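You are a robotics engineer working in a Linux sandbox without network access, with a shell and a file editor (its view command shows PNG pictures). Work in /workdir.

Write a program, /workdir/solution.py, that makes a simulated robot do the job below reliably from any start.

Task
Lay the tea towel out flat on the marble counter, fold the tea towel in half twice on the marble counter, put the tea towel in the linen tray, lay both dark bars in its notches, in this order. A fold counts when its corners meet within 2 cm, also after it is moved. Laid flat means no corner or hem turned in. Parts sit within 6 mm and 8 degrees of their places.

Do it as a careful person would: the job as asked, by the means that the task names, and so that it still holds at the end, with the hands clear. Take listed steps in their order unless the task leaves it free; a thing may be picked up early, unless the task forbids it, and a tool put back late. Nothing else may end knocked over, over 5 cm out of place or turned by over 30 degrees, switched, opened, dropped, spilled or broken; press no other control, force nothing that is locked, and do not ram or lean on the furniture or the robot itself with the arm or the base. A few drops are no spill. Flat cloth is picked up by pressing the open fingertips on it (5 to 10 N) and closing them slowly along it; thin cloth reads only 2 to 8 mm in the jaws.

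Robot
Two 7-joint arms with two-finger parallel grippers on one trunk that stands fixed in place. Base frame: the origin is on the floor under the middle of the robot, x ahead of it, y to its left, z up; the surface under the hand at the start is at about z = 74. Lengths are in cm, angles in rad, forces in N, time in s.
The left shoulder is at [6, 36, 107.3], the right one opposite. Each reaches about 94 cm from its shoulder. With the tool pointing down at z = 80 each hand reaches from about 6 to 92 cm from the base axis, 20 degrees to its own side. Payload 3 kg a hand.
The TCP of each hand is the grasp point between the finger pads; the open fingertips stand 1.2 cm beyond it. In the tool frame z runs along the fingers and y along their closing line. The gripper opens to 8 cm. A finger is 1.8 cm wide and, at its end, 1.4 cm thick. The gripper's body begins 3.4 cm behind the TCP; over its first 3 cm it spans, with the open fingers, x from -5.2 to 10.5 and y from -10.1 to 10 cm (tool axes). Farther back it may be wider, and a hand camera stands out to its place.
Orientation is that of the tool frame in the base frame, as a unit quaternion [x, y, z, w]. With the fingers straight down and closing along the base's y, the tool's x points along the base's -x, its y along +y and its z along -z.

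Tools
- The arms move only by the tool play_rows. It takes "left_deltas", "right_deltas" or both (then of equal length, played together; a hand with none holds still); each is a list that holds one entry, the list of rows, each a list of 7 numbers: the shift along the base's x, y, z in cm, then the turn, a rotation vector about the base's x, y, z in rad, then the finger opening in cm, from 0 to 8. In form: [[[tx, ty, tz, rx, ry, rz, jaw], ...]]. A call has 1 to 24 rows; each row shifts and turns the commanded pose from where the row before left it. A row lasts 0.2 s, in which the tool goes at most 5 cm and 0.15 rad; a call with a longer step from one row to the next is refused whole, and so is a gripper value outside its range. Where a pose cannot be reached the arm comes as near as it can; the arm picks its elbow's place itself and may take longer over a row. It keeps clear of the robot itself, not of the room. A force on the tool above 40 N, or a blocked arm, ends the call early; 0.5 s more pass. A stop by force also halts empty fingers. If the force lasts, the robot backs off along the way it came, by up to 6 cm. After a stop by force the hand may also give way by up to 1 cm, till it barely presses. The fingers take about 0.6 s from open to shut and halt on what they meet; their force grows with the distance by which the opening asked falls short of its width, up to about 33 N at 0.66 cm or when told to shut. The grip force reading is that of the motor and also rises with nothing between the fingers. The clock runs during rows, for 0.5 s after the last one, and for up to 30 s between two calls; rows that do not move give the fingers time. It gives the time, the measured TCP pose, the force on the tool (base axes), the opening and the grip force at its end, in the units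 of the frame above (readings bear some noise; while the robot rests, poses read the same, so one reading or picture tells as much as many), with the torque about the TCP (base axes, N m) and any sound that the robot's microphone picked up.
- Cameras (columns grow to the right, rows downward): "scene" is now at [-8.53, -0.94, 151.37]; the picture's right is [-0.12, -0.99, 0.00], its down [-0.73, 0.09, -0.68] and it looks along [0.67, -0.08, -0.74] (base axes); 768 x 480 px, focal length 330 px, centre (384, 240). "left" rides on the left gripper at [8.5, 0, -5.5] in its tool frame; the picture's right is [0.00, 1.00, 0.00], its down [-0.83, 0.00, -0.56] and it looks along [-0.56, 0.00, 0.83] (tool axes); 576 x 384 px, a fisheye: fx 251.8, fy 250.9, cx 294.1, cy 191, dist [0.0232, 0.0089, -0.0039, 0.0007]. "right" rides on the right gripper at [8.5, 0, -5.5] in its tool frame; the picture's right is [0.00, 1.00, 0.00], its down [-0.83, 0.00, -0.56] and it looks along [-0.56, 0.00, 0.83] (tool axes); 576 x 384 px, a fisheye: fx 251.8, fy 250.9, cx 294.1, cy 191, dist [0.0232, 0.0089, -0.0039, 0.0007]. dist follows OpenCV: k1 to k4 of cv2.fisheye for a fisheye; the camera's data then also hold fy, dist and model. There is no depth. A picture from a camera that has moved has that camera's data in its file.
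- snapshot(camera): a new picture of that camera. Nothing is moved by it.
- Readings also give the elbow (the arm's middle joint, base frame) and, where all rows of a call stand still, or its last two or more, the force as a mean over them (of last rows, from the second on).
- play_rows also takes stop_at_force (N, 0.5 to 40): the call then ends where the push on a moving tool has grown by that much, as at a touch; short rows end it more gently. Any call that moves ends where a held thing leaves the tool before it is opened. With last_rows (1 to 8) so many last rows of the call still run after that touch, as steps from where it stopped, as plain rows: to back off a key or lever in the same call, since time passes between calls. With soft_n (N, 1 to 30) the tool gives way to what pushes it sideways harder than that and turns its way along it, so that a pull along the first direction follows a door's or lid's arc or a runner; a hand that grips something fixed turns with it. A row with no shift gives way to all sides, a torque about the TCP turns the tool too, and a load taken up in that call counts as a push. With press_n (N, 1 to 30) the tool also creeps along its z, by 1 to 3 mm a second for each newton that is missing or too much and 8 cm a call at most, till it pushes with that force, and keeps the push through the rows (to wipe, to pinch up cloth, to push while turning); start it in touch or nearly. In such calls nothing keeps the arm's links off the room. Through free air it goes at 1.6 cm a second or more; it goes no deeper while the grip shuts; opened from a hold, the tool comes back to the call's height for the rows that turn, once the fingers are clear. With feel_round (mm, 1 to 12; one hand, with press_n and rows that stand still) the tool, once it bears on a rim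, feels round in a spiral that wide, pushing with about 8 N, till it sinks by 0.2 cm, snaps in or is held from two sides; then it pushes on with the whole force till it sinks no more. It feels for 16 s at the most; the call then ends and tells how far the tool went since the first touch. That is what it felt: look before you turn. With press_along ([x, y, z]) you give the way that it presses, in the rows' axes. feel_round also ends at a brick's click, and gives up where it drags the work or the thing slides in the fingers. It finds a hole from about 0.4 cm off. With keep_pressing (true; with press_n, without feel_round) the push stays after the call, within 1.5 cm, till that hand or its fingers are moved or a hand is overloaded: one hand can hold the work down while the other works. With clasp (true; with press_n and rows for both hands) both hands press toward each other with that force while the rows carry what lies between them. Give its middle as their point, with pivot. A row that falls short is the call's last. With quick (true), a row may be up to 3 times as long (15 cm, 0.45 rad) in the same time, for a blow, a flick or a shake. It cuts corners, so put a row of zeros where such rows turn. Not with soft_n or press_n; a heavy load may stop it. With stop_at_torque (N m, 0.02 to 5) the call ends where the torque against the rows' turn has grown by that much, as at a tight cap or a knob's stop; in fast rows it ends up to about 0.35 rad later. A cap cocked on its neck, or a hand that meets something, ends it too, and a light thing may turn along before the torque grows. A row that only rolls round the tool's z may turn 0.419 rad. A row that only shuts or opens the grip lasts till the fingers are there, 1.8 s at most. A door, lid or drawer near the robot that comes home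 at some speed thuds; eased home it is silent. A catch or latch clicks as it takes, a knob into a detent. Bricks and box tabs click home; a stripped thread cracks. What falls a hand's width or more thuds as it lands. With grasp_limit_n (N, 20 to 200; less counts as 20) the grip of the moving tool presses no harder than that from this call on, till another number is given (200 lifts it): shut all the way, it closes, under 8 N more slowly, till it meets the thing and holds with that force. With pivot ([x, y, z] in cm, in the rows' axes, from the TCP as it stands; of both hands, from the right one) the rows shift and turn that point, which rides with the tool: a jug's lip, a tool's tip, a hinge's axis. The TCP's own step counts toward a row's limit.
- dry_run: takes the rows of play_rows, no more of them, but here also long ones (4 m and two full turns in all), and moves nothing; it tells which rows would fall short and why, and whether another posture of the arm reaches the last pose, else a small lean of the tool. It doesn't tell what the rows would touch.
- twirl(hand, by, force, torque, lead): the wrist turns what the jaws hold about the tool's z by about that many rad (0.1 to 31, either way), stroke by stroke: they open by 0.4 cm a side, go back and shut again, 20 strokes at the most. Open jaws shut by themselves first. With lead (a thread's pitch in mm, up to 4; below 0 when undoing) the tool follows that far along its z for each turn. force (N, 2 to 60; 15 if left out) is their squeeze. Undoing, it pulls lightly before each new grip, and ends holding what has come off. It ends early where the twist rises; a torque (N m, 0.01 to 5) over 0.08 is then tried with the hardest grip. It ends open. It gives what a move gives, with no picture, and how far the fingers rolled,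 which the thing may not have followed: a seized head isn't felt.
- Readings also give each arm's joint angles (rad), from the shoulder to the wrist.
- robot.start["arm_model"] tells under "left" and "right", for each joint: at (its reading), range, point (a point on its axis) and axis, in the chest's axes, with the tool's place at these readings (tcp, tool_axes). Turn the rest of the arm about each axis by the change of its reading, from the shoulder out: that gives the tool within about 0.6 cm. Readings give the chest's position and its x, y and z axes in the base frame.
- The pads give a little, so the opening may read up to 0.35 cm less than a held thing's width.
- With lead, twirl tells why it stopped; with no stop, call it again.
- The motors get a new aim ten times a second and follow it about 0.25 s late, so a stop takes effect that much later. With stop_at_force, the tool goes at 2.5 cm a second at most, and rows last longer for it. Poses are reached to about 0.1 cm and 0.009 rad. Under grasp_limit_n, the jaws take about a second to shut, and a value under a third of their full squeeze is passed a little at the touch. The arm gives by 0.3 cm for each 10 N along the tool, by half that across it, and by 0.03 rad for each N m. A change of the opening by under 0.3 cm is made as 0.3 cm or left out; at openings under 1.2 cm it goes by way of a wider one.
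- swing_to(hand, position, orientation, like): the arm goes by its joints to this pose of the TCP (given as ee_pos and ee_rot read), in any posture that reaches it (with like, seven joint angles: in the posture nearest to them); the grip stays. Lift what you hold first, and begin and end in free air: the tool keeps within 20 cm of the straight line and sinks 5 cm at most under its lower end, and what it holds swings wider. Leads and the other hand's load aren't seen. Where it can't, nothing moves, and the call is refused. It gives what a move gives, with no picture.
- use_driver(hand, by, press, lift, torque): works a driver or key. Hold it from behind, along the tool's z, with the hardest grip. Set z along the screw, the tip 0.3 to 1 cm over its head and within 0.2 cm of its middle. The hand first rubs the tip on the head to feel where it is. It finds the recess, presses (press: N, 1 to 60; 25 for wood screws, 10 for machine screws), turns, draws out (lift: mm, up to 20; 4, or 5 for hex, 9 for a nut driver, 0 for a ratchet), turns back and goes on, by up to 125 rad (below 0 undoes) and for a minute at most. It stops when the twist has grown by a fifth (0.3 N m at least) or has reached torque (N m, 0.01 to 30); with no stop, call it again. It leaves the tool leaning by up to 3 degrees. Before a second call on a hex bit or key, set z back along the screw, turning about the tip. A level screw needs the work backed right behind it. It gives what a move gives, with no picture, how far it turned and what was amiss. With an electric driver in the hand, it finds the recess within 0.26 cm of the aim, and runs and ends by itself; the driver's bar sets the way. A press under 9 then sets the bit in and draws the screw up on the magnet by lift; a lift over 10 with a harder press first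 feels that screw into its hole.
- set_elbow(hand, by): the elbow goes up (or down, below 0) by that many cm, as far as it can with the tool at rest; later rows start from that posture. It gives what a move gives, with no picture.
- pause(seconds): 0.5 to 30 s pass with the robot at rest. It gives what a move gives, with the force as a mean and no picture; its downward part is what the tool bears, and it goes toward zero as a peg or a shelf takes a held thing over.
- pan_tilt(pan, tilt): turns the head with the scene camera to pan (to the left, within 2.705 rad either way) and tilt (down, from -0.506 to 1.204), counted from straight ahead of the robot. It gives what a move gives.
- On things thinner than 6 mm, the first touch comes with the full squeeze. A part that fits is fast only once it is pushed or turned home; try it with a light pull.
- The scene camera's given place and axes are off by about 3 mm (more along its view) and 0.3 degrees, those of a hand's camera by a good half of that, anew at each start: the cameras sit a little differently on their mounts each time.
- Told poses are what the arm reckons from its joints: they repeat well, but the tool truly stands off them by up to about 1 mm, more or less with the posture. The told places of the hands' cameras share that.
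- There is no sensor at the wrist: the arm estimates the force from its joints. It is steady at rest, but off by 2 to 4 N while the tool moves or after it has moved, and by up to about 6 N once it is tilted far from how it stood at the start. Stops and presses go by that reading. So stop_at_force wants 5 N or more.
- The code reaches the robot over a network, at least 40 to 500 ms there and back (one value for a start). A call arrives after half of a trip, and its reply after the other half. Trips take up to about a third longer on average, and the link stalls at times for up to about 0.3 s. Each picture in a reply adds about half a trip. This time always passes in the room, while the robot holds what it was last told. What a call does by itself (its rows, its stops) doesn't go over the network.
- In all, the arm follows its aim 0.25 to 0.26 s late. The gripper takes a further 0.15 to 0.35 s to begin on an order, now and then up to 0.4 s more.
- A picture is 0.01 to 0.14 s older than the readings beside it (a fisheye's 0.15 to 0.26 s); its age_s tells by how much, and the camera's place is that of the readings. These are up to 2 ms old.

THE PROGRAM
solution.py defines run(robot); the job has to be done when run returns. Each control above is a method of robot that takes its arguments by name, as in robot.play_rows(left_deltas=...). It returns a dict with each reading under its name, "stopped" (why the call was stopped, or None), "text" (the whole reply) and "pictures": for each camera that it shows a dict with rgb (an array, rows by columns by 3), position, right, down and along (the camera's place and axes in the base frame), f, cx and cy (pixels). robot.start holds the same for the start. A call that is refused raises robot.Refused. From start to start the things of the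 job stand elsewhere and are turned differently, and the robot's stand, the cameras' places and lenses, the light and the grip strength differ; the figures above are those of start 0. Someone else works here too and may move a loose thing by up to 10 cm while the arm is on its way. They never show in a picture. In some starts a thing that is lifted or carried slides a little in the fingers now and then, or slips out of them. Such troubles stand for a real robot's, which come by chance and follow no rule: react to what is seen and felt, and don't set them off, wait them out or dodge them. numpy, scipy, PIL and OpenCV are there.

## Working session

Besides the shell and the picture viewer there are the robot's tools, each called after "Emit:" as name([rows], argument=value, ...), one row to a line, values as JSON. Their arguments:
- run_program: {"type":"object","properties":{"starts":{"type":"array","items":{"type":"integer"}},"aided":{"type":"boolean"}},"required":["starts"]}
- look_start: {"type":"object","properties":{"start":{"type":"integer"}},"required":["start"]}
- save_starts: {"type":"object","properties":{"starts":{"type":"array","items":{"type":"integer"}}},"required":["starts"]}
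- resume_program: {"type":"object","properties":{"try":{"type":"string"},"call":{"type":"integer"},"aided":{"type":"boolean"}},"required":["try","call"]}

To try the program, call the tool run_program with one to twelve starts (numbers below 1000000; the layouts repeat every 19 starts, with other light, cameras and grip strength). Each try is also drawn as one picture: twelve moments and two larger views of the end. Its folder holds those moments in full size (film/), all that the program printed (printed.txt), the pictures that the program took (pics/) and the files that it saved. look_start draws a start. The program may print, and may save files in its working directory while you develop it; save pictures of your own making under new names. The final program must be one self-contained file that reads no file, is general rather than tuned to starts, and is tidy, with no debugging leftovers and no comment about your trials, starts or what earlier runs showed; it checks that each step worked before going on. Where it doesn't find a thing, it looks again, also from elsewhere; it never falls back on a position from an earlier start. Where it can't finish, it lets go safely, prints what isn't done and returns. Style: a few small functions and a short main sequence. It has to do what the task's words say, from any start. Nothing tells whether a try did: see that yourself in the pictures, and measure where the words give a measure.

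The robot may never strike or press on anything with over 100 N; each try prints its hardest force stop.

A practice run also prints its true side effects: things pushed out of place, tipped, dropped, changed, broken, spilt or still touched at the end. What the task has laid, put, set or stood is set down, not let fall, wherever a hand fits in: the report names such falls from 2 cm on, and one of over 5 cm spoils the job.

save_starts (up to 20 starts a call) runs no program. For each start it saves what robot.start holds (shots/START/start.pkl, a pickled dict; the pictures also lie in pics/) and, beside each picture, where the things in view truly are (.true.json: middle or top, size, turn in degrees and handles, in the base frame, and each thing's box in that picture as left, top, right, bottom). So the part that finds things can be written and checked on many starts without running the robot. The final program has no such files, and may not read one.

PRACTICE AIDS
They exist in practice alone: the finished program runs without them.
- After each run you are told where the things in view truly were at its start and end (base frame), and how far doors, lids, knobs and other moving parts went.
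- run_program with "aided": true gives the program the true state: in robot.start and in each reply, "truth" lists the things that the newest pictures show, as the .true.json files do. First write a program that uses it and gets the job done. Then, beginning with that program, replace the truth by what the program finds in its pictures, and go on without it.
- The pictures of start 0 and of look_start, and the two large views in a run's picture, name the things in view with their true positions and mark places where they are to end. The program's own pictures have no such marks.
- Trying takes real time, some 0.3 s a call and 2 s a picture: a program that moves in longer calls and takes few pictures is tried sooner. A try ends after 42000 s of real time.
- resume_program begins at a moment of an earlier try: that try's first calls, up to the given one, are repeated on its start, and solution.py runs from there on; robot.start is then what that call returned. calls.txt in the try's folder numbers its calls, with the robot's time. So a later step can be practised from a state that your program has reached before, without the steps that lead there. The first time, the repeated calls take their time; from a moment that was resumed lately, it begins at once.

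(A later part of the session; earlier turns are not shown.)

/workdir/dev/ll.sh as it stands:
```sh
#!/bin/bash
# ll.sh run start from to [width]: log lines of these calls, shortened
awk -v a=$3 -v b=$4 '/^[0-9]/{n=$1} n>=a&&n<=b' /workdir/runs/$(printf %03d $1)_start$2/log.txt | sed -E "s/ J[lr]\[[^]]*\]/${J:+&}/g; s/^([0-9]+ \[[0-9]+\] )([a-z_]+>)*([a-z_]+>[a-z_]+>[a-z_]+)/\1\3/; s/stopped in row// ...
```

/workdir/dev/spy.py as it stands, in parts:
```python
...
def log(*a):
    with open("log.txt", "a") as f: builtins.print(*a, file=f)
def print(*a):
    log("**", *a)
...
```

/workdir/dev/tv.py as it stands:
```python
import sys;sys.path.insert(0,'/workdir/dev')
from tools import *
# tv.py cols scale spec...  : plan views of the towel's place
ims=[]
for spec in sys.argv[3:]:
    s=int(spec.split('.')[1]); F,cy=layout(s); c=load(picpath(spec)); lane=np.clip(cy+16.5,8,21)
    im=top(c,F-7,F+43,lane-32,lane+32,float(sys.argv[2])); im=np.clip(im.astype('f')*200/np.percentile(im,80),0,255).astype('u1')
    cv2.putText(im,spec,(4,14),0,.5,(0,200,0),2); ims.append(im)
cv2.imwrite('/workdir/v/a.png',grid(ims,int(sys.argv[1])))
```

View /workdir/v/a.png

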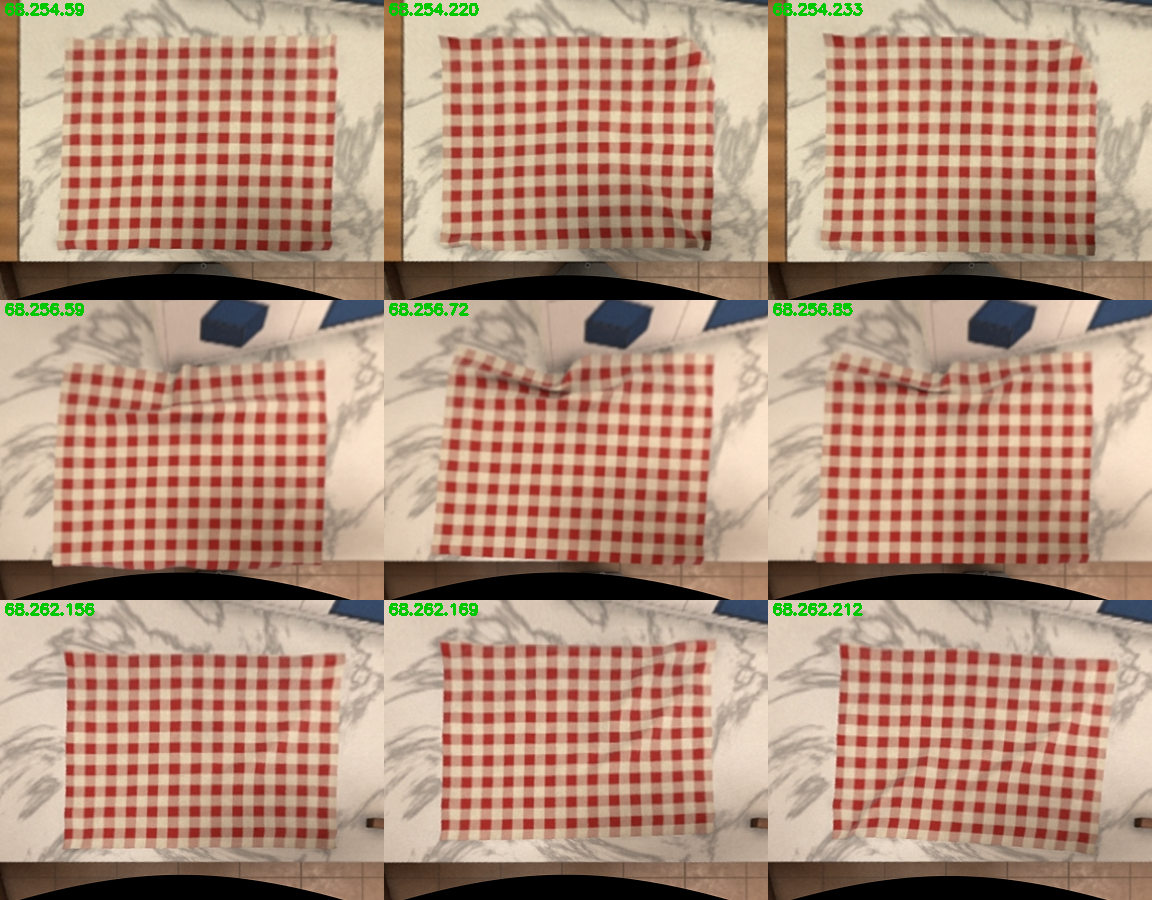

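```bash
cd /workdir; for r in 61 62 63 64 65 66 67; do python dev/story.py $r 30 2>/dev/null | sed -E 's/ F1 .*//; s/\{towel is not.*//' | cut -c1-330 | awk -v r=$r '{n=gsub(/~/,"~"); u=gsub(/U[0-9]/,"&"); if (n>1 || u>3 || /\{/) print r, $0; else ok++} END {print r, "plain:", ok}'; done; grep -A3 -E "^(155|168) " runs/068_start262/log.txt | grep "  T"
```

```text
61 s175 [488] 19:Lc0(1,0.26) ~ 29tail:Rc2(4,0.37) △ !30: the held thing left t {stopped in row 3 (right hand):} FLAP 52:Lc3(3,0.59) ~ ~ 67tail:Rc0(2,0.33) △ 87:Lc3(1,0.41) ~ 97tail:Rc1(2,0.18) △ under 117:Lc0(2,0.22) ~ 127tail:Rc2(1,0.37) △ 141:Rc1(2,0.26) LAY DRAW 166:Lc1(0,0.18) ~ {left hand did not get where it} FLAP 189:Lc1(9,0
61 s179 [0] 19:Lc0(2,0.25) ~ 29tail:Rc2(3,0.5) △ !30: the held thing left t {stopped in row 3 (right hand):} FLAP 52:Lc2(2,0.3) ~ ~ 67tail:Rc3(2,0.47) △ 85:Lc1(2,0.25) ~ 95tail:Rc3(2,0.25) △ under 115:Lc2(2,0.28) ~ 125tail:Rc0(3,0.53) △ 139:Rc3(1,0.25) LAY U1.18@150(0.98) 155:Lc1(16,0.53)Rc3(15,0.53)
61 plain: 6
62 s180 [241] DRAW DRAW !24: the force on the tool FLAP 35:Lc0(3,0.25) ~ 45tail:Rc2(1,0.99) △ DRAW 68:Lc3(2,0.3) ~ 78tail:Rc1(5,0.31) △ 92:Rc2(1,0.34) LAY U1.10@103(0.95) 108:Lc0(16,0.4)Rc2(16,0.72) !109: the held thing left t {stopped in row 3 (right hand):}
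62 s183 [0] DRAW 24:Lc0(2,0.24) ~ 34tail:Rc2(4,0.3) △ !35: the held thing left t {stopped in row 3 (right hand):} FLAP 55:Lc3(1,0.3) ~ ~ 70tail:Rc0(3,0.27) △ DRAW 93:Lc2(2,0.24) ~ 103tail:Rc0(1,0.49) △ 117:Rc3(1,0.19) LAY U0.69@128(0.99) 133:Lc1(16,0.38)Rc0(15,0.51)
62 s184 [399] 19:Lc0(1,0.21) ~ 29tail:Rc2(3,0.87) △ 43:Rc1(2,0.24) LAY U5.31@55(0.92) SMOOTH U2.84@68(0.91) 75:Lc0(1,0.24)Rc1(2,0.24) LAY U2.21@87(0.94) SMOOTH U1.73@100(0.9) 107:Lc0(2,0.24)Rc1(2,0.24) LAY U2.03@119(0.96) DRAW 131:Lc0(2,0.24) ~ 141tail:Rc2(1,0.33) △ 155:Rc1(2,0.24) LAY U2.28@167(0.97) SMOOTH 
62 plain: 9
63 s195 [255] 19:Lc0(1,0.61) ~ 29tail:Rc2(1,0.38) △ 43:Rc1(1,0.38) LAY U1.81@54(0.97) SMOOTH U0.47@67(0.97) v-1.2>2.1 U0.53@75(1.0) v-0.5>1.9 U0.54@83(0.99) v0.2
63 s198 [228] 19:Lc0(2,0.34) ~ 29tail:Rc2(3,0.43) △ 43:Rc1(2,0.24) LAY U0.95@54(0.98) v-0.7>1.6 U1.29@62(1.0) v-0.3>1.7 U1.09@70(1.0) v0.0>2.2 U1.30@78(0.97) v1.0
63 plain: 10
64 s207 [0] DRAW 24:Lc0(2,0.22) ~ 34tail:Rc2(3,0.22) △ 48:Rc1(1,0.18) LAY U3.39@59(0.93) SMOOTH U1.32@72(0.97) SMOOTH U0.71@85(0.98) U0.65@93(0.97)
64 s208 [421] 19:Lc0(1,0.26) ~ 29tail:Rc2(3,0.77) △ !30: the held thing left t {stopped in row 3 (right hand):} 50:Lc2(3,0.0) 54:Lc2(3,0.86) ~ ~ 70tail:Rc1(1,0.67) △ 90:Lc3(2,0.7) ~ 100tail:Rc1(2,0.74) △ 120:Lc0(1,0.42) ~ 130tail:Rc2(0,0.74) △ FLAP {left hand did not get where it} FLAP {left hand did not get where it} FLAP {left ha
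64 s215 [534] 23:Lc0(1,0.0) 27:Lc0(1,0.18) ~ 37tail:Rc2(5,0.48) △ 57:Lc3(1,0.52) ~ 67tail:Rc1(4,0.24) △ 81:Rc2(2,0.24) LAY U0.75@92(0.99)
64 plain: 9
65 s222 [552] 19:Lc0(2,0.57) ~ 29tail:Rc2(4,0.62) △ 43:Rc1(1,0.26) LAY U1.22@56(0.98) SMOOTH U1.23@69(0.99) DRAW 86:Lc0(1,0.42)Rc1(1,0.26) LAY U7.64@100(0.96) SMOOTH U1.48@113(1.0) DRAW 130:Lc0(1,0.48)Rc1(2,0.24) LAY U0.53@143(0.99) 150:Lc0(1,0.31) ~ 160tail:Rc2(0,0.44) △ 174:Rc1(2,0.26) LAY U7.16@187(0.96) SMOOTH U1.18@200(0.98) 
65 s223 [21] {towel does not show} 
65 s225 [332] 19:Lc0(2,0.49) ~ 29tail:Rc2(3,0.49) △ 49:Lc3(1,0.28) ~ 59tail:Rc1(2,0.56) △ 73:Rc2(1,0.38) LAY U1.98@84(0.98) SMOOTH U0.56@97(0.99)
65 s226 [0] DRAW 24:Lc0(2,0.25) ~ 34tail:Rc2(3,0.43) △ under 54:Lc3(2,0.22) ~ ~ 69tail:Rc1(10,0.31) △ DRAW 94:Lc0(2,0.19) ~ 104tail:Rc2(1,0.22) △ 118:Rc1(1,0.19) LAY U0.61@129(0.99) U0.69@137(1.0)
65 s228 [0] 19:Lc0(2,0.2) ~ 29tail:Rc2(3,0.0) 33tail:Rc2(2,0.48) △ 53:Lc3(2,0.1) ~ 63tail:Rc2(4,0.48) △ DRAW 88:Lc0(1,0.2) ~ 98tail:Rc2(2,0.71) △ 112:Rc1(1,0.24) LAY U0.62@123(0.99) U0.61@131(0.98)
65 plain: 7
66 s232 [620] 19:Lc0(2,0.42) ~ 29tail:Rc2(4,0.46) △ !30: the held thing left t {stopped in row 3 (right hand):} FLAP 54:Lc2(5,0.34) ~ ~ 69tail:Rc2(1,0.58) △ 87:Lc3(2,0.55) ~ 97tail:Rc1(2,0.76) △ 117:Lc0(1,0.36) ~ 127tail:Rc2(4,0.51) △ 147:Lc3(1,0.29) ~ 157tail:Rc1(1,0.89) △ 177:Lc0(2,0.3) ~ 187tail:Rc2(3,0.32) △ 207:Lc3(2,0.49) ~ 2
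66 s234 [620] 21:Lc3(7,0.35) ~ ~ 36tail:Rc1(2,0.29) △ 56:Lc2(2,0.22) ~ 66tail:Rc0(3,0.26) △ under 86:Lc3(2,0.26) ~ ~ 101tail:Rc0(9,0.64) △ FLAP 123:Lc0(4,0.77) ~ ~ 139tail:Rc3(4,0.83) △ 157:Lc1(2,0.22) ~ 167tail:Rc3(1,0.38) △ 187:Lc2(1,0.32) ~ 197tail:Rc0(2,0.61) △ 211:Rc3(2,0.35) LAY U1.28@222(0.98) U1.26@230(0.98)
66 s235 [323] DRAW 24:Lc0(2,0.28) ~ 34tail:Rc2(2,0.2) △ DRAW 59:Lc3(1,0.31) ~ 69tail:Rc1(4,0.48) △ 83:Rc2(2,0.25) LAY U1.31@94(0.99) SMOOTH U1.09@107(0.99) U1.07@115(0.98)
66 plain: 9
67 s242 [0] DRAW 24:Lc0(2,0.22) ~ 34tail:Rc2(4,0.13) △ 48:Rc1(2,0.24) LAY U7.25@59(0.96) SMOOTH U5.87@72(0.97) SMOOTH U5.88@85(0.96) SMOOTH U5.73@98(0.99) DRAW 115:Lc0(1,0.26)Rc1(2,0.24) LAY U1.11@126(0.99) DRAW 138:Lc0(2,0.22) ~ 148tail:Rc2(1,0.22) △ 162:Rc1(2,0.29) LAY U0.80@173(0.98) U0.89@181(0.96)
67 s247 [0] 19:Lc0(2,0.43) ~ 29tail:Rc2(4,0.16) △ 43:Rc1(2,0.24) LAY U0.64@54(1.0) U0.64@62(1.0) U0.63@70(1.0) U0.64@78(0.99)
67 s249 [586] 19:Lc0(2,0.5) ~ 29tail:Rc2(2,0.56) △ !30: the held thing left t {stopped in row 3 (right hand):} FLAP 50:Lc1(6,0.42) ~ ~ 65tail:Rc1(0,0.5) △ DRAW 88:Lc1(2,0.31) ~ 98tail:Rc3(2,0.25) △ 112:Rc0(2,0.42) LAY U2.64@123(0.97) SMOOTH U2.05@136(0.98) DRAW 153:Lc1(2,0.95)Rc0(1,0.5) LAY U2.40@164(0.97) SMOOTH U2.04@177(0.98) DR
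67 s253 [0] 19:Lc3(6,0.53) ~ ~ 34tail:Rc1(1,0.25) △ 54:Lc0(2,0.25) ~ 64tail:Rc2(2,0.25) △ 84:Lc3(2,0.25) ~ 94tail:Rc1(1,0.28) △ 108:Rc2(2,0.25) LAY U0.71@119(0.98)
67 plain: 8
```

```bash
cd /workdir; python dev/tv.py 2 11 68.262.156 68.262.212 67.249.136 67.242.85; for s in 068_start262:156 068_start262:212 067_start249:136 067_start242:85; do awk -v n=${s#*:} '/^[0-9]/{k=$1} /^      T/{if(k<=n)t=$0} END{print t}' runs/${s%:*}/log.txt; done; dev/ll.sh 68 262 24 32; dev/ll.sh 68 262 143 155 140
```

```text
      T [[81.4,-2.7,74.8],[83.4,41.0,74.1],[52.2,42.6,75.1],[52.4,-2.1,75.0]] 0.9 75.6
      T [[80.5,-3.9,74.1],[84.5,39.9,74.1],[53.8,42.4,75.2],[51.5,-0.7,74.9]] 0.89 75.3
      T [[41.5,-9.9,74.1],[42.2,35.0,74.1],[76.9,35.2,74.1],[72.6,-6.3,74.1]] 0.98 75.3
      T [[46.0,44.0,74.1],[46.3,-1.1,74.1],[81.3,-1.5,74.1],[77.2,39.0,74.1]] 0.96 75.1
24 [0] view>see_cloth>look right
      T [[63.2,49.9,100.8],[62.5,36.6,74.1],[66.4,12.8,74.1],[63.0,45.8,74.2]] 0.33 100.8
25 [54] pinch_tail>pinch_tip>move R[69.5,13.0,93.9] F[-2,1,-1] o1.51
26 [55] pinch>touch_down>move R[69.6,13.8,80.5] F[-1,0,-1] o5.41
27 [58] pinch>touch_down>feel R[69.6,13.8,76.2] F[-2,1,-1] o5.41
28 [62] pinch_tip>pinch>press R[69.9,15.8,75.5] F[-1,-3,7] o1.46
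      T [[63.2,49.9,100.8],[62.5,36.7,74.1],[66.9,14.4,74.1],[63.0,45.8,74.2]] 0.33 100.8
29 [68] pinch>grip>shift R[69.8,16.0,75.5] F[-2,-1,7] o0.7
      T [[63.2,49.9,100.8],[62.5,36.7,74.1],[66.9,16.1,74.6],[63.0,45.8,74.2]] 0.32 100.8
30 [69] lay_diagonal>rise>move R[69.8,15.9,81.3] F[-1,0,0] o0.0 STOP  3 (right hand): the held thing left the tool; the comma
      T [[63.2,49.9,100.8],[62.5,36.7,74.1],[66.9,13.9,74.1],[63.0,45.8,74.2]] 0.33 100.8
** Spreading the towel again:  3 (right hand): the held thing left the tool
31 [71] release>grip>shift R[69.8,15.9,81.4] F[0,0,-1] o4.0
32 [72] release>rise>move R[69.7,15.9,88.0] F[0,1,-1] o4.0
143 [391] pinch>grip>shift R[62.3,17.2,75.4] F[-1,0,10] o0.18
      T [[83.6,-2.4,74.1],[55.8,30.8,74.1],[80.3,50.8,83.9],[61.7,16.0,76.4]] 0.52 83.9
144 [393] lay_flat>rise>move L[80.3,49.4,84.0] F[1,-1,0] o0.29 R[62.1,17.0,83.3] F[-2,0,-1] o0.18
      T [[83.5,-2.4,74.1],[55.9,30.8,74.1],[80.4,50.8,83.9],[61.5,15.8,84.3]] 0.53 84.3
145 [395] spread_by_corner>lay_flat>move L[64.2,38.6,114.9] F[0,-1,-2] o0.29 R[64.4,3.5,114.9] F[-1,1,-2] o0.18
      T [[55.7,-2.1,82.9],[66.6,37.6,80.6],[64.3,39.9,114.8],[64.3,2.1,115.9]] 0.19 115.9
146 [397] spread_by_corner>lay_flat>feel L[64.2,41.5,115.2] F[0,-2,0] o0.29 R[64.2,0.5,115.0] F[-2,2,-1] o0.18
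      T [[60.6,-3.0,81.8],[64.5,40.5,80.6],[64.3,42.9,115.1],[64.2,-0.9,116.0]] 0.08 116.0
147 [403] spread_by_corner>lay_flat>move L[78.9,41.5,114.0] F[0,-2,0] o0.26 R[78.9,0.4,113.8] F[1,2,0] o0.18
      T [[76.5,-2.8,80.3],[81.0,40.6,79.5],[78.9,42.9,113.9],[78.6,-1.0,114.7]] 0.08 114.7
148 [408] spread_by_corner>lay_flat>move L[91.1,41.5,110.5] F[0,-1,-2] o0.26 R[91.1,0.4,110.4] F[0,3,1] o0.18
      T [[88.6,-2.6,77.3],[93.3,40.7,76.1],[91.1,42.9,110.5],[90.3,-1.2,110.4]] 0.1 111.1
149 [411] lay_flat>rest>rest
      T [[88.6,-2.5,77.3],[93.5,40.7,76.1],[91.1,42.9,110.5],[90.3,-1.1,110.4]] 0.1 111.1
150 [417] spread_by_corner>lay_flat>move L[62.1,41.5,84.5] F[0,-1,0] o0.26 R[62.1,0.4,84.4] F[-1,2,0] o0.18
      T [[84.8,-2.8,75.0],[87.7,40.6,74.1],[62.1,42.9,84.3],[62.1,-0.9,85.6]] 0.76 85.6
151 [418] spread_by_corner>lay_flat>move L[55.7,41.5,79.7] F[0,-2,0] o0.26 R[55.7,0.4,79.7] F[0,1,-1] o0.18
      T [[81.3,-2.6,75.0],[83.5,41.0,74.1],[55.7,42.8,79.6],[55.7,-0.9,80.9]] 0.83 80.9
152 [420] release>grip>shift L[55.7,41.5,79.8] F[0,-2,-1] o4.99 R[55.7,0.4,79.7] F[-1,1,-1] o5.04
      T [[81.4,-2.7,74.8],[83.4,41.0,74.1],[52.2,42.6,75.1],[52.4,-2.1,75.0]] 0.9 75.6
153 [422] release>rise>move L[55.7,41.6,88.0] F[1,-1,0] o4.99 R[55.7,0.3,88.0] F[-2,1,0] o5.04
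154 [425] spread>overview>move R[60.2,-23.0,104.0] F[-2,0,0] o5.04
155 [428] overview>view>move L[62.3,22.9,107.0] F[1,-1,-1] o1.48
```

View /workdir/v/a.png

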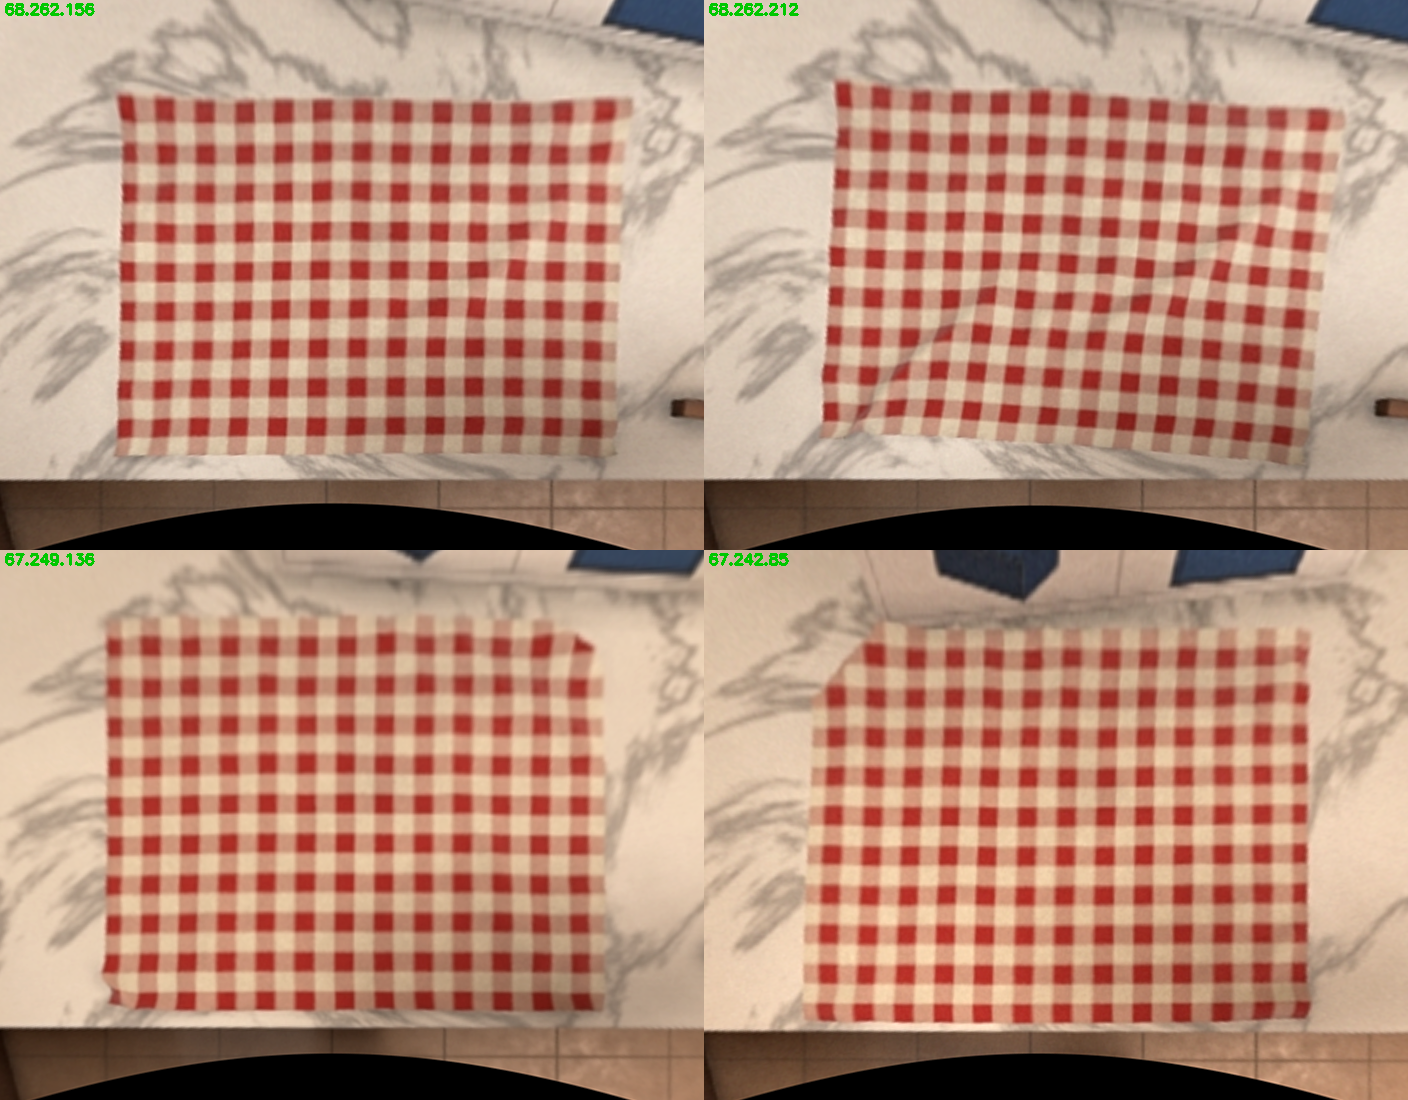

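```bash
cd /workdir; cat > dev/layq.py <<'E'
import sys,re,glob,numpy as np
f=lambda v:'('+','.join(f'{x:+.1f}' for x in v)+')'
for run in sys.argv[1:]:
  for d in sorted(glob.glob(f'runs/{int(run):03d}_start*'),key=lambda s:int(s.split('start')[1])):
    st=0; T=None
    for l in open(d+'/log.txt'):
        if l[0].isdigit():
            if st==1: H=T; st=2
            if 'lay_flat>rest' in l: st=1; n=l.split()[0]
        if l.startswith('      T'): T=np.array(eval(l.split()[1])); op=l.split()[2]
        if st==2 and (l.startswith('   fit_sheet') or l.startswith('   corners')):
            st=0; i=np.argsort(H[:,2]); lo=i[:2][np.argsort(-H[i[:2],1])]; hi=i[2:][np.argsort(-H[i[2:],1])]
            if H[lo,2].max()>85: continue
            print(run,d.split('start')[1],n,' '.join(f(H[a]-np.r_[H[b,:2],74]) for a,b in zip(lo,hi)),'->',' '.join(f((T[a]-T[b])[:2]) for a,b in zip(lo,hi)),op,l.split()[2] if 'fit' in l else '-', '<<' if min(T[lo,0]-T[hi,0])<33.5 else '')
E
python dev/layq.py 64 65 66 67 68
```

```text
64 204 53 (-2.5,-0.1,+3.1) (+1.3,-1.5,+3.0) -> (+34.4,-0.4) (+35.0,-0.4) 0.98 0.64 
64 205 49 (+0.9,-1.0,+2.5) (-5.1,-0.2,+2.7) -> (+34.8,-0.2) (+34.6,-0.8) 0.99 0.90 
64 206 48 (+0.6,+1.2,+4.1) (-1.6,-1.1,+2.6) -> (+33.4,+0.0) (+34.5,-1.9) 0.97 1.74 <<
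64 207 53 (-0.7,-0.2,+3.0) (+1.9,-0.3,+1.6) -> (+33.3,+0.7) (+34.6,-3.1) 0.93 3.39 <<
64 209 52 (+1.2,-0.2,+3.2) (-0.8,-1.0,+3.0) -> (+33.4,-0.3) (+35.0,-1.4) 0.97 2.54 <<
64 210 48 (+0.7,-0.7,+3.2) (-3.0,-1.4,+2.8) -> (+34.0,-1.4) (+35.2,-1.4) 0.99 0.63 
64 211 48 (+1.8,-1.7,+3.0) (-4.0,-2.0,+3.4) -> (+34.5,-0.1) (+35.3,-0.8) 0.97 0.98 
64 212 48 (+1.0,-1.1,+2.9) (-0.5,-1.7,+3.3) -> (+34.6,-1.1) (+34.0,-2.3) 0.98 0.66 
64 213 48 (+0.5,-1.8,+2.8) (-2.5,-2.2,+3.6) -> (+34.7,-1.9) (+34.5,-2.0) 0.98 1.02 
64 214 48 (-0.5,-0.5,+3.1) (+0.3,-1.5,+3.0) -> (+34.5,-0.5) (+34.9,-1.1) 0.98 0.66 
64 215 86 (+0.5,+1.2,+2.7) (-2.2,+0.3,+2.8) -> (+34.8,-0.1) (+35.0,-0.7) 0.99 0.75 
65 216 53 (+1.4,-1.1,+2.9) (-2.3,-0.7,+1.2) -> (+34.2,+0.0) (+35.3,-0.8) 0.98 1.78 
65 217 48 (+0.5,-1.3,+2.9) (-3.1,-1.2,+2.9) -> (+34.8,-1.9) (+34.7,-2.0) 0.98 0.84 
65 219 48 (-2.5,-1.2,+3.1) (+0.3,-1.5,+3.4) -> (+34.8,-0.9) (+34.8,-1.0) 0.99 0.74 
65 220 48 (+2.8,-0.8,+3.5) (-0.6,-1.7,+2.3) -> (+34.5,-0.7) (+34.4,-2.1) 0.98 0.88 
65 221 53 (-1.8,-1.8,+3.0) (-2.4,-1.8,+2.6) -> (+34.2,-0.5) (+35.3,-1.6) 0.97 1.58 
65 222 49 (+1.5,-0.7,+1.9) (-1.3,-3.1,+3.3) -> (+34.3,-1.4) (+34.5,-2.0) 0.98 1.22 
65 222 93 (+2.0,-0.8,+3.1) (-0.6,-1.9,+3.3) -> (+34.6,-2.7) (+25.1,-7.6) 0.96 7.64 <<
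65 222 136 (+2.3,-0.9,+2.8) (-0.5,-1.9,+3.2) -> (+34.0,-2.7) (+35.0,-3.7) 0.99 0.53 
65 222 180 (+2.5,-1.9,+1.9) (-0.8,-3.0,+3.6) -> (+34.0,-3.1) (+25.1,-8.0) 0.96 7.16 <<
65 224 49 (+0.8,-1.5,+3.0) (-4.3,-1.9,+4.6) -> (+34.4,-1.1) (+35.0,-1.6) 0.98 0.76 
65 225 78 (+5.7,+0.6,+2.9) (-1.2,+0.1,+1.5) -> (+34.4,+1.4) (+31.8,+1.1) 0.98 1.98 <<
65 226 123 (-2.1,+0.1,+3.3) (+1.4,-1.4,+3.1) -> (+33.8,-0.4) (+34.7,-0.9) 0.99 0.61 
65 227 48 (+0.6,-1.2,+2.7) (+0.6,-2.3,+2.8) -> (+34.4,-1.4) (+34.5,-2.5) 0.98 0.94 
65 228 117 (+0.1,-0.9,+3.1) (-0.8,-0.8,+2.9) -> (+34.1,-1.0) (+34.6,-0.1) 0.99 0.62 
66 229 48 (+0.8,-1.5,+2.8) (-4.4,-0.6,+3.5) -> (+34.4,-0.9) (+34.3,-1.7) 0.98 0.77 
66 230 48 (+0.3,+0.3,+4.3) (-1.9,+0.2,+2.8) -> (+33.9,+0.3) (+34.5,+0.1) 0.99 1.60 
66 231 48 (-0.5,-0.3,+2.6) (-1.4,-1.6,+2.7) -> (+34.1,-0.9) (+34.9,-2.0) 0.99 0.91 
66 233 48 (+0.7,-1.5,+2.9) (+0.2,-1.4,+2.7) -> (+35.0,-0.9) (+35.0,-1.1) 0.99 0.58 
66 234 216 (-1.2,-2.1,+2.1) (-2.5,-1.8,+2.6) -> (+35.0,-1.5) (+34.7,-2.0) 0.98 1.28 
66 235 88 (+3.0,-1.3,+1.5) (-0.2,-0.6,+3.1) -> (+34.3,-0.8) (+35.0,-0.9) 0.99 1.31 
66 236 48 (+1.9,-1.9,+3.2) (-2.3,-1.1,+2.6) -> (+34.5,-1.5) (+35.2,-1.7) 0.98 0.64 
66 238 48 (-2.3,-1.8,+3.2) (-3.3,-1.3,+3.3) -> (+34.3,-0.1) (+34.8,-0.3) 0.97 0.95 
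66 239 48 (-0.2,-1.4,+2.6) (+2.2,-1.6,+3.2) -> (+35.1,-0.5) (+34.4,-0.6) 0.98 0.80 
66 240 53 (+1.3,-0.8,+3.1) (-1.5,-1.6,+2.9) -> (+34.7,-0.6) (+34.6,-0.6) 0.98 0.75 
66 241 57 (+1.9,+0.8,+5.4) (-1.0,-0.5,+2.6) -> (+33.4,+1.3) (+34.6,+0.4) 0.98 1.08 <<
67 242 53 (-1.9,+0.3,+4.4) (+0.9,-0.3,+3.0) -> (+27.8,-3.9) (+34.9,-0.8) 0.96 7.25 <<
67 242 120 (-1.4,-1.2,+3.8) (-0.1,-1.3,+3.1) -> (+33.9,-1.6) (+34.7,-0.4) 0.99 1.11 
67 242 167 (-0.9,-1.4,+3.5) (+0.5,-1.1,+3.2) -> (+33.9,-1.0) (+34.9,-0.2) 0.98 0.80 
67 243 49 (+0.7,-2.2,+3.1) (-4.7,-0.8,+6.3) -> (+34.7,-1.2) (+35.0,-1.4) 0.98 0.55 
67 244 48 (+1.3,-0.7,+2.8) (-3.1,-0.8,+2.7) -> (+34.9,-0.9) (+35.0,-1.1) 0.99 0.63 
67 245 53 (+0.9,-1.7,+3.1) (-3.3,-1.5,+3.3) -> (+34.3,-0.8) (+35.0,-2.2) 0.97 0.67 
67 246 48 (-0.5,-1.4,+2.8) (+0.7,-1.5,+3.2) -> (+34.7,-1.0) (+34.8,-1.1) 0.99 0.61 
67 247 48 (+1.8,-1.8,+2.7) (+0.2,-1.6,+2.9) -> (+35.1,-0.8) (+34.8,-0.9) 1.0 0.64 
67 248 52 (+0.2,+0.8,+5.0) (-2.5,-0.6,+2.9) -> (+31.7,+1.0) (+35.0,-0.9) 0.94 2.53 <<
67 249 117 (-0.3,+1.6,+3.7) (-2.0,+2.2,+1.6) -> (+33.8,+1.0) (+29.5,+2.0) 0.97 2.64 <<
67 249 158 (+0.0,+3.0,+3.6) (-3.9,+2.5,+1.1) -> (+34.3,+1.8) (+29.4,+2.9) 0.97 2.40 <<
67 249 199 (+0.5,+3.0,+4.1) (-3.3,+3.0,+1.8) -> (+34.3,+0.9) (+29.8,+3.0) 0.97 2.54 <<
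67 250 48 (+0.0,-1.1,+2.7) (-0.5,-1.5,+2.4) -> (+34.9,-0.7) (+35.1,-1.0) 0.98 0.53 
67 251 48 (+1.3,-1.0,+2.6) (-2.1,-1.4,+2.7) -> (+34.8,-0.8) (+34.8,-1.1) 1.0 0.52 
67 252 48 (-0.5,-1.8,+2.9) (-0.7,-1.5,+3.6) -> (+34.6,-0.8) (+34.4,-1.2) 0.98 0.80 
67 253 113 (+0.0,-0.1,+2.6) (-2.3,+0.6,+3.7) -> (+34.4,-0.2) (+34.3,+0.5) 0.98 0.71 
68 254 53 (+0.8,-1.3,+2.8) (-1.4,-1.0,+2.7) -> (+34.7,-1.4) (+35.0,-1.1) 0.98 1.10 
68 254 214 (+1.8,-1.2,+2.9) (-0.9,-0.6,+6.2) -> (+34.2,+0.4) (+30.3,+1.6) 0.95 7.84 <<
68 255 48 (+1.4,-1.0,+2.9) (-1.9,-1.6,+2.6) -> (+34.8,-1.3) (+35.1,-1.2) 0.98 0.71 
68 256 53 (-2.4,-2.4,+3.1) (-1.9,-1.2,+2.6) -> (+34.1,-2.2) (+34.7,-0.4) 0.94 1.40 
68 256 153 (-2.7,-1.7,+2.9) (-1.6,-0.7,+2.6) -> (+34.6,-1.8) (+34.1,-0.4) 0.96 0.58 
68 257 48 (-2.8,+0.7,+3.3) (-1.0,-0.3,+2.6) -> (+33.7,-0.9) (+34.7,-0.1) 0.99 0.83 
68 258 48 (+1.0,-0.1,+3.1) (-1.6,-1.5,+2.3) -> (+34.9,+0.9) (+35.1,+0.2) 0.99 0.63 
68 259 53 (+0.1,-0.7,+3.1) (+0.1,-1.2,+2.8) -> (+34.8,-0.7) (+35.1,-0.9) 0.98 0.54 
68 260 50 (+0.5,-0.8,+3.1) (-0.6,-3.1,+4.4) -> (+33.9,-0.8) (+35.1,-1.7) 0.98 0.93 
68 261 53 (-0.4,-0.9,+2.9) (+0.3,-1.5,+3.2) -> (+34.6,-0.4) (+35.0,-0.6) 0.98 0.88 
68 262 149 (+2.4,-2.2,+2.1) (-1.7,-1.4,+3.3) -> (+31.2,-1.6) (+29.0,-0.6) 0.9 1.99 <<
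68 262 206 (+3.2,-2.9,+3.0) (-0.5,-2.1,+3.7) -> (+30.7,-2.5) (+29.0,-3.2) 0.89 2.05 <<
68 263 48 (+0.9,-0.2,+3.1) (-2.6,-0.9,+3.2) -> (+34.6,-0.3) (+34.3,-0.7) 0.98 0.66 
68 264 235 (-2.2,-3.3,+3.2) (+0.9,-2.5,+4.3) -> (+34.1,-3.7) (+34.4,-3.1) 0.97 0.78 
68 265 52 (+0.9,-1.2,+2.8) (+1.2,-2.0,+3.2) -> (+34.5,-1.0) (+34.8,-1.4) 0.99 0.59 
```

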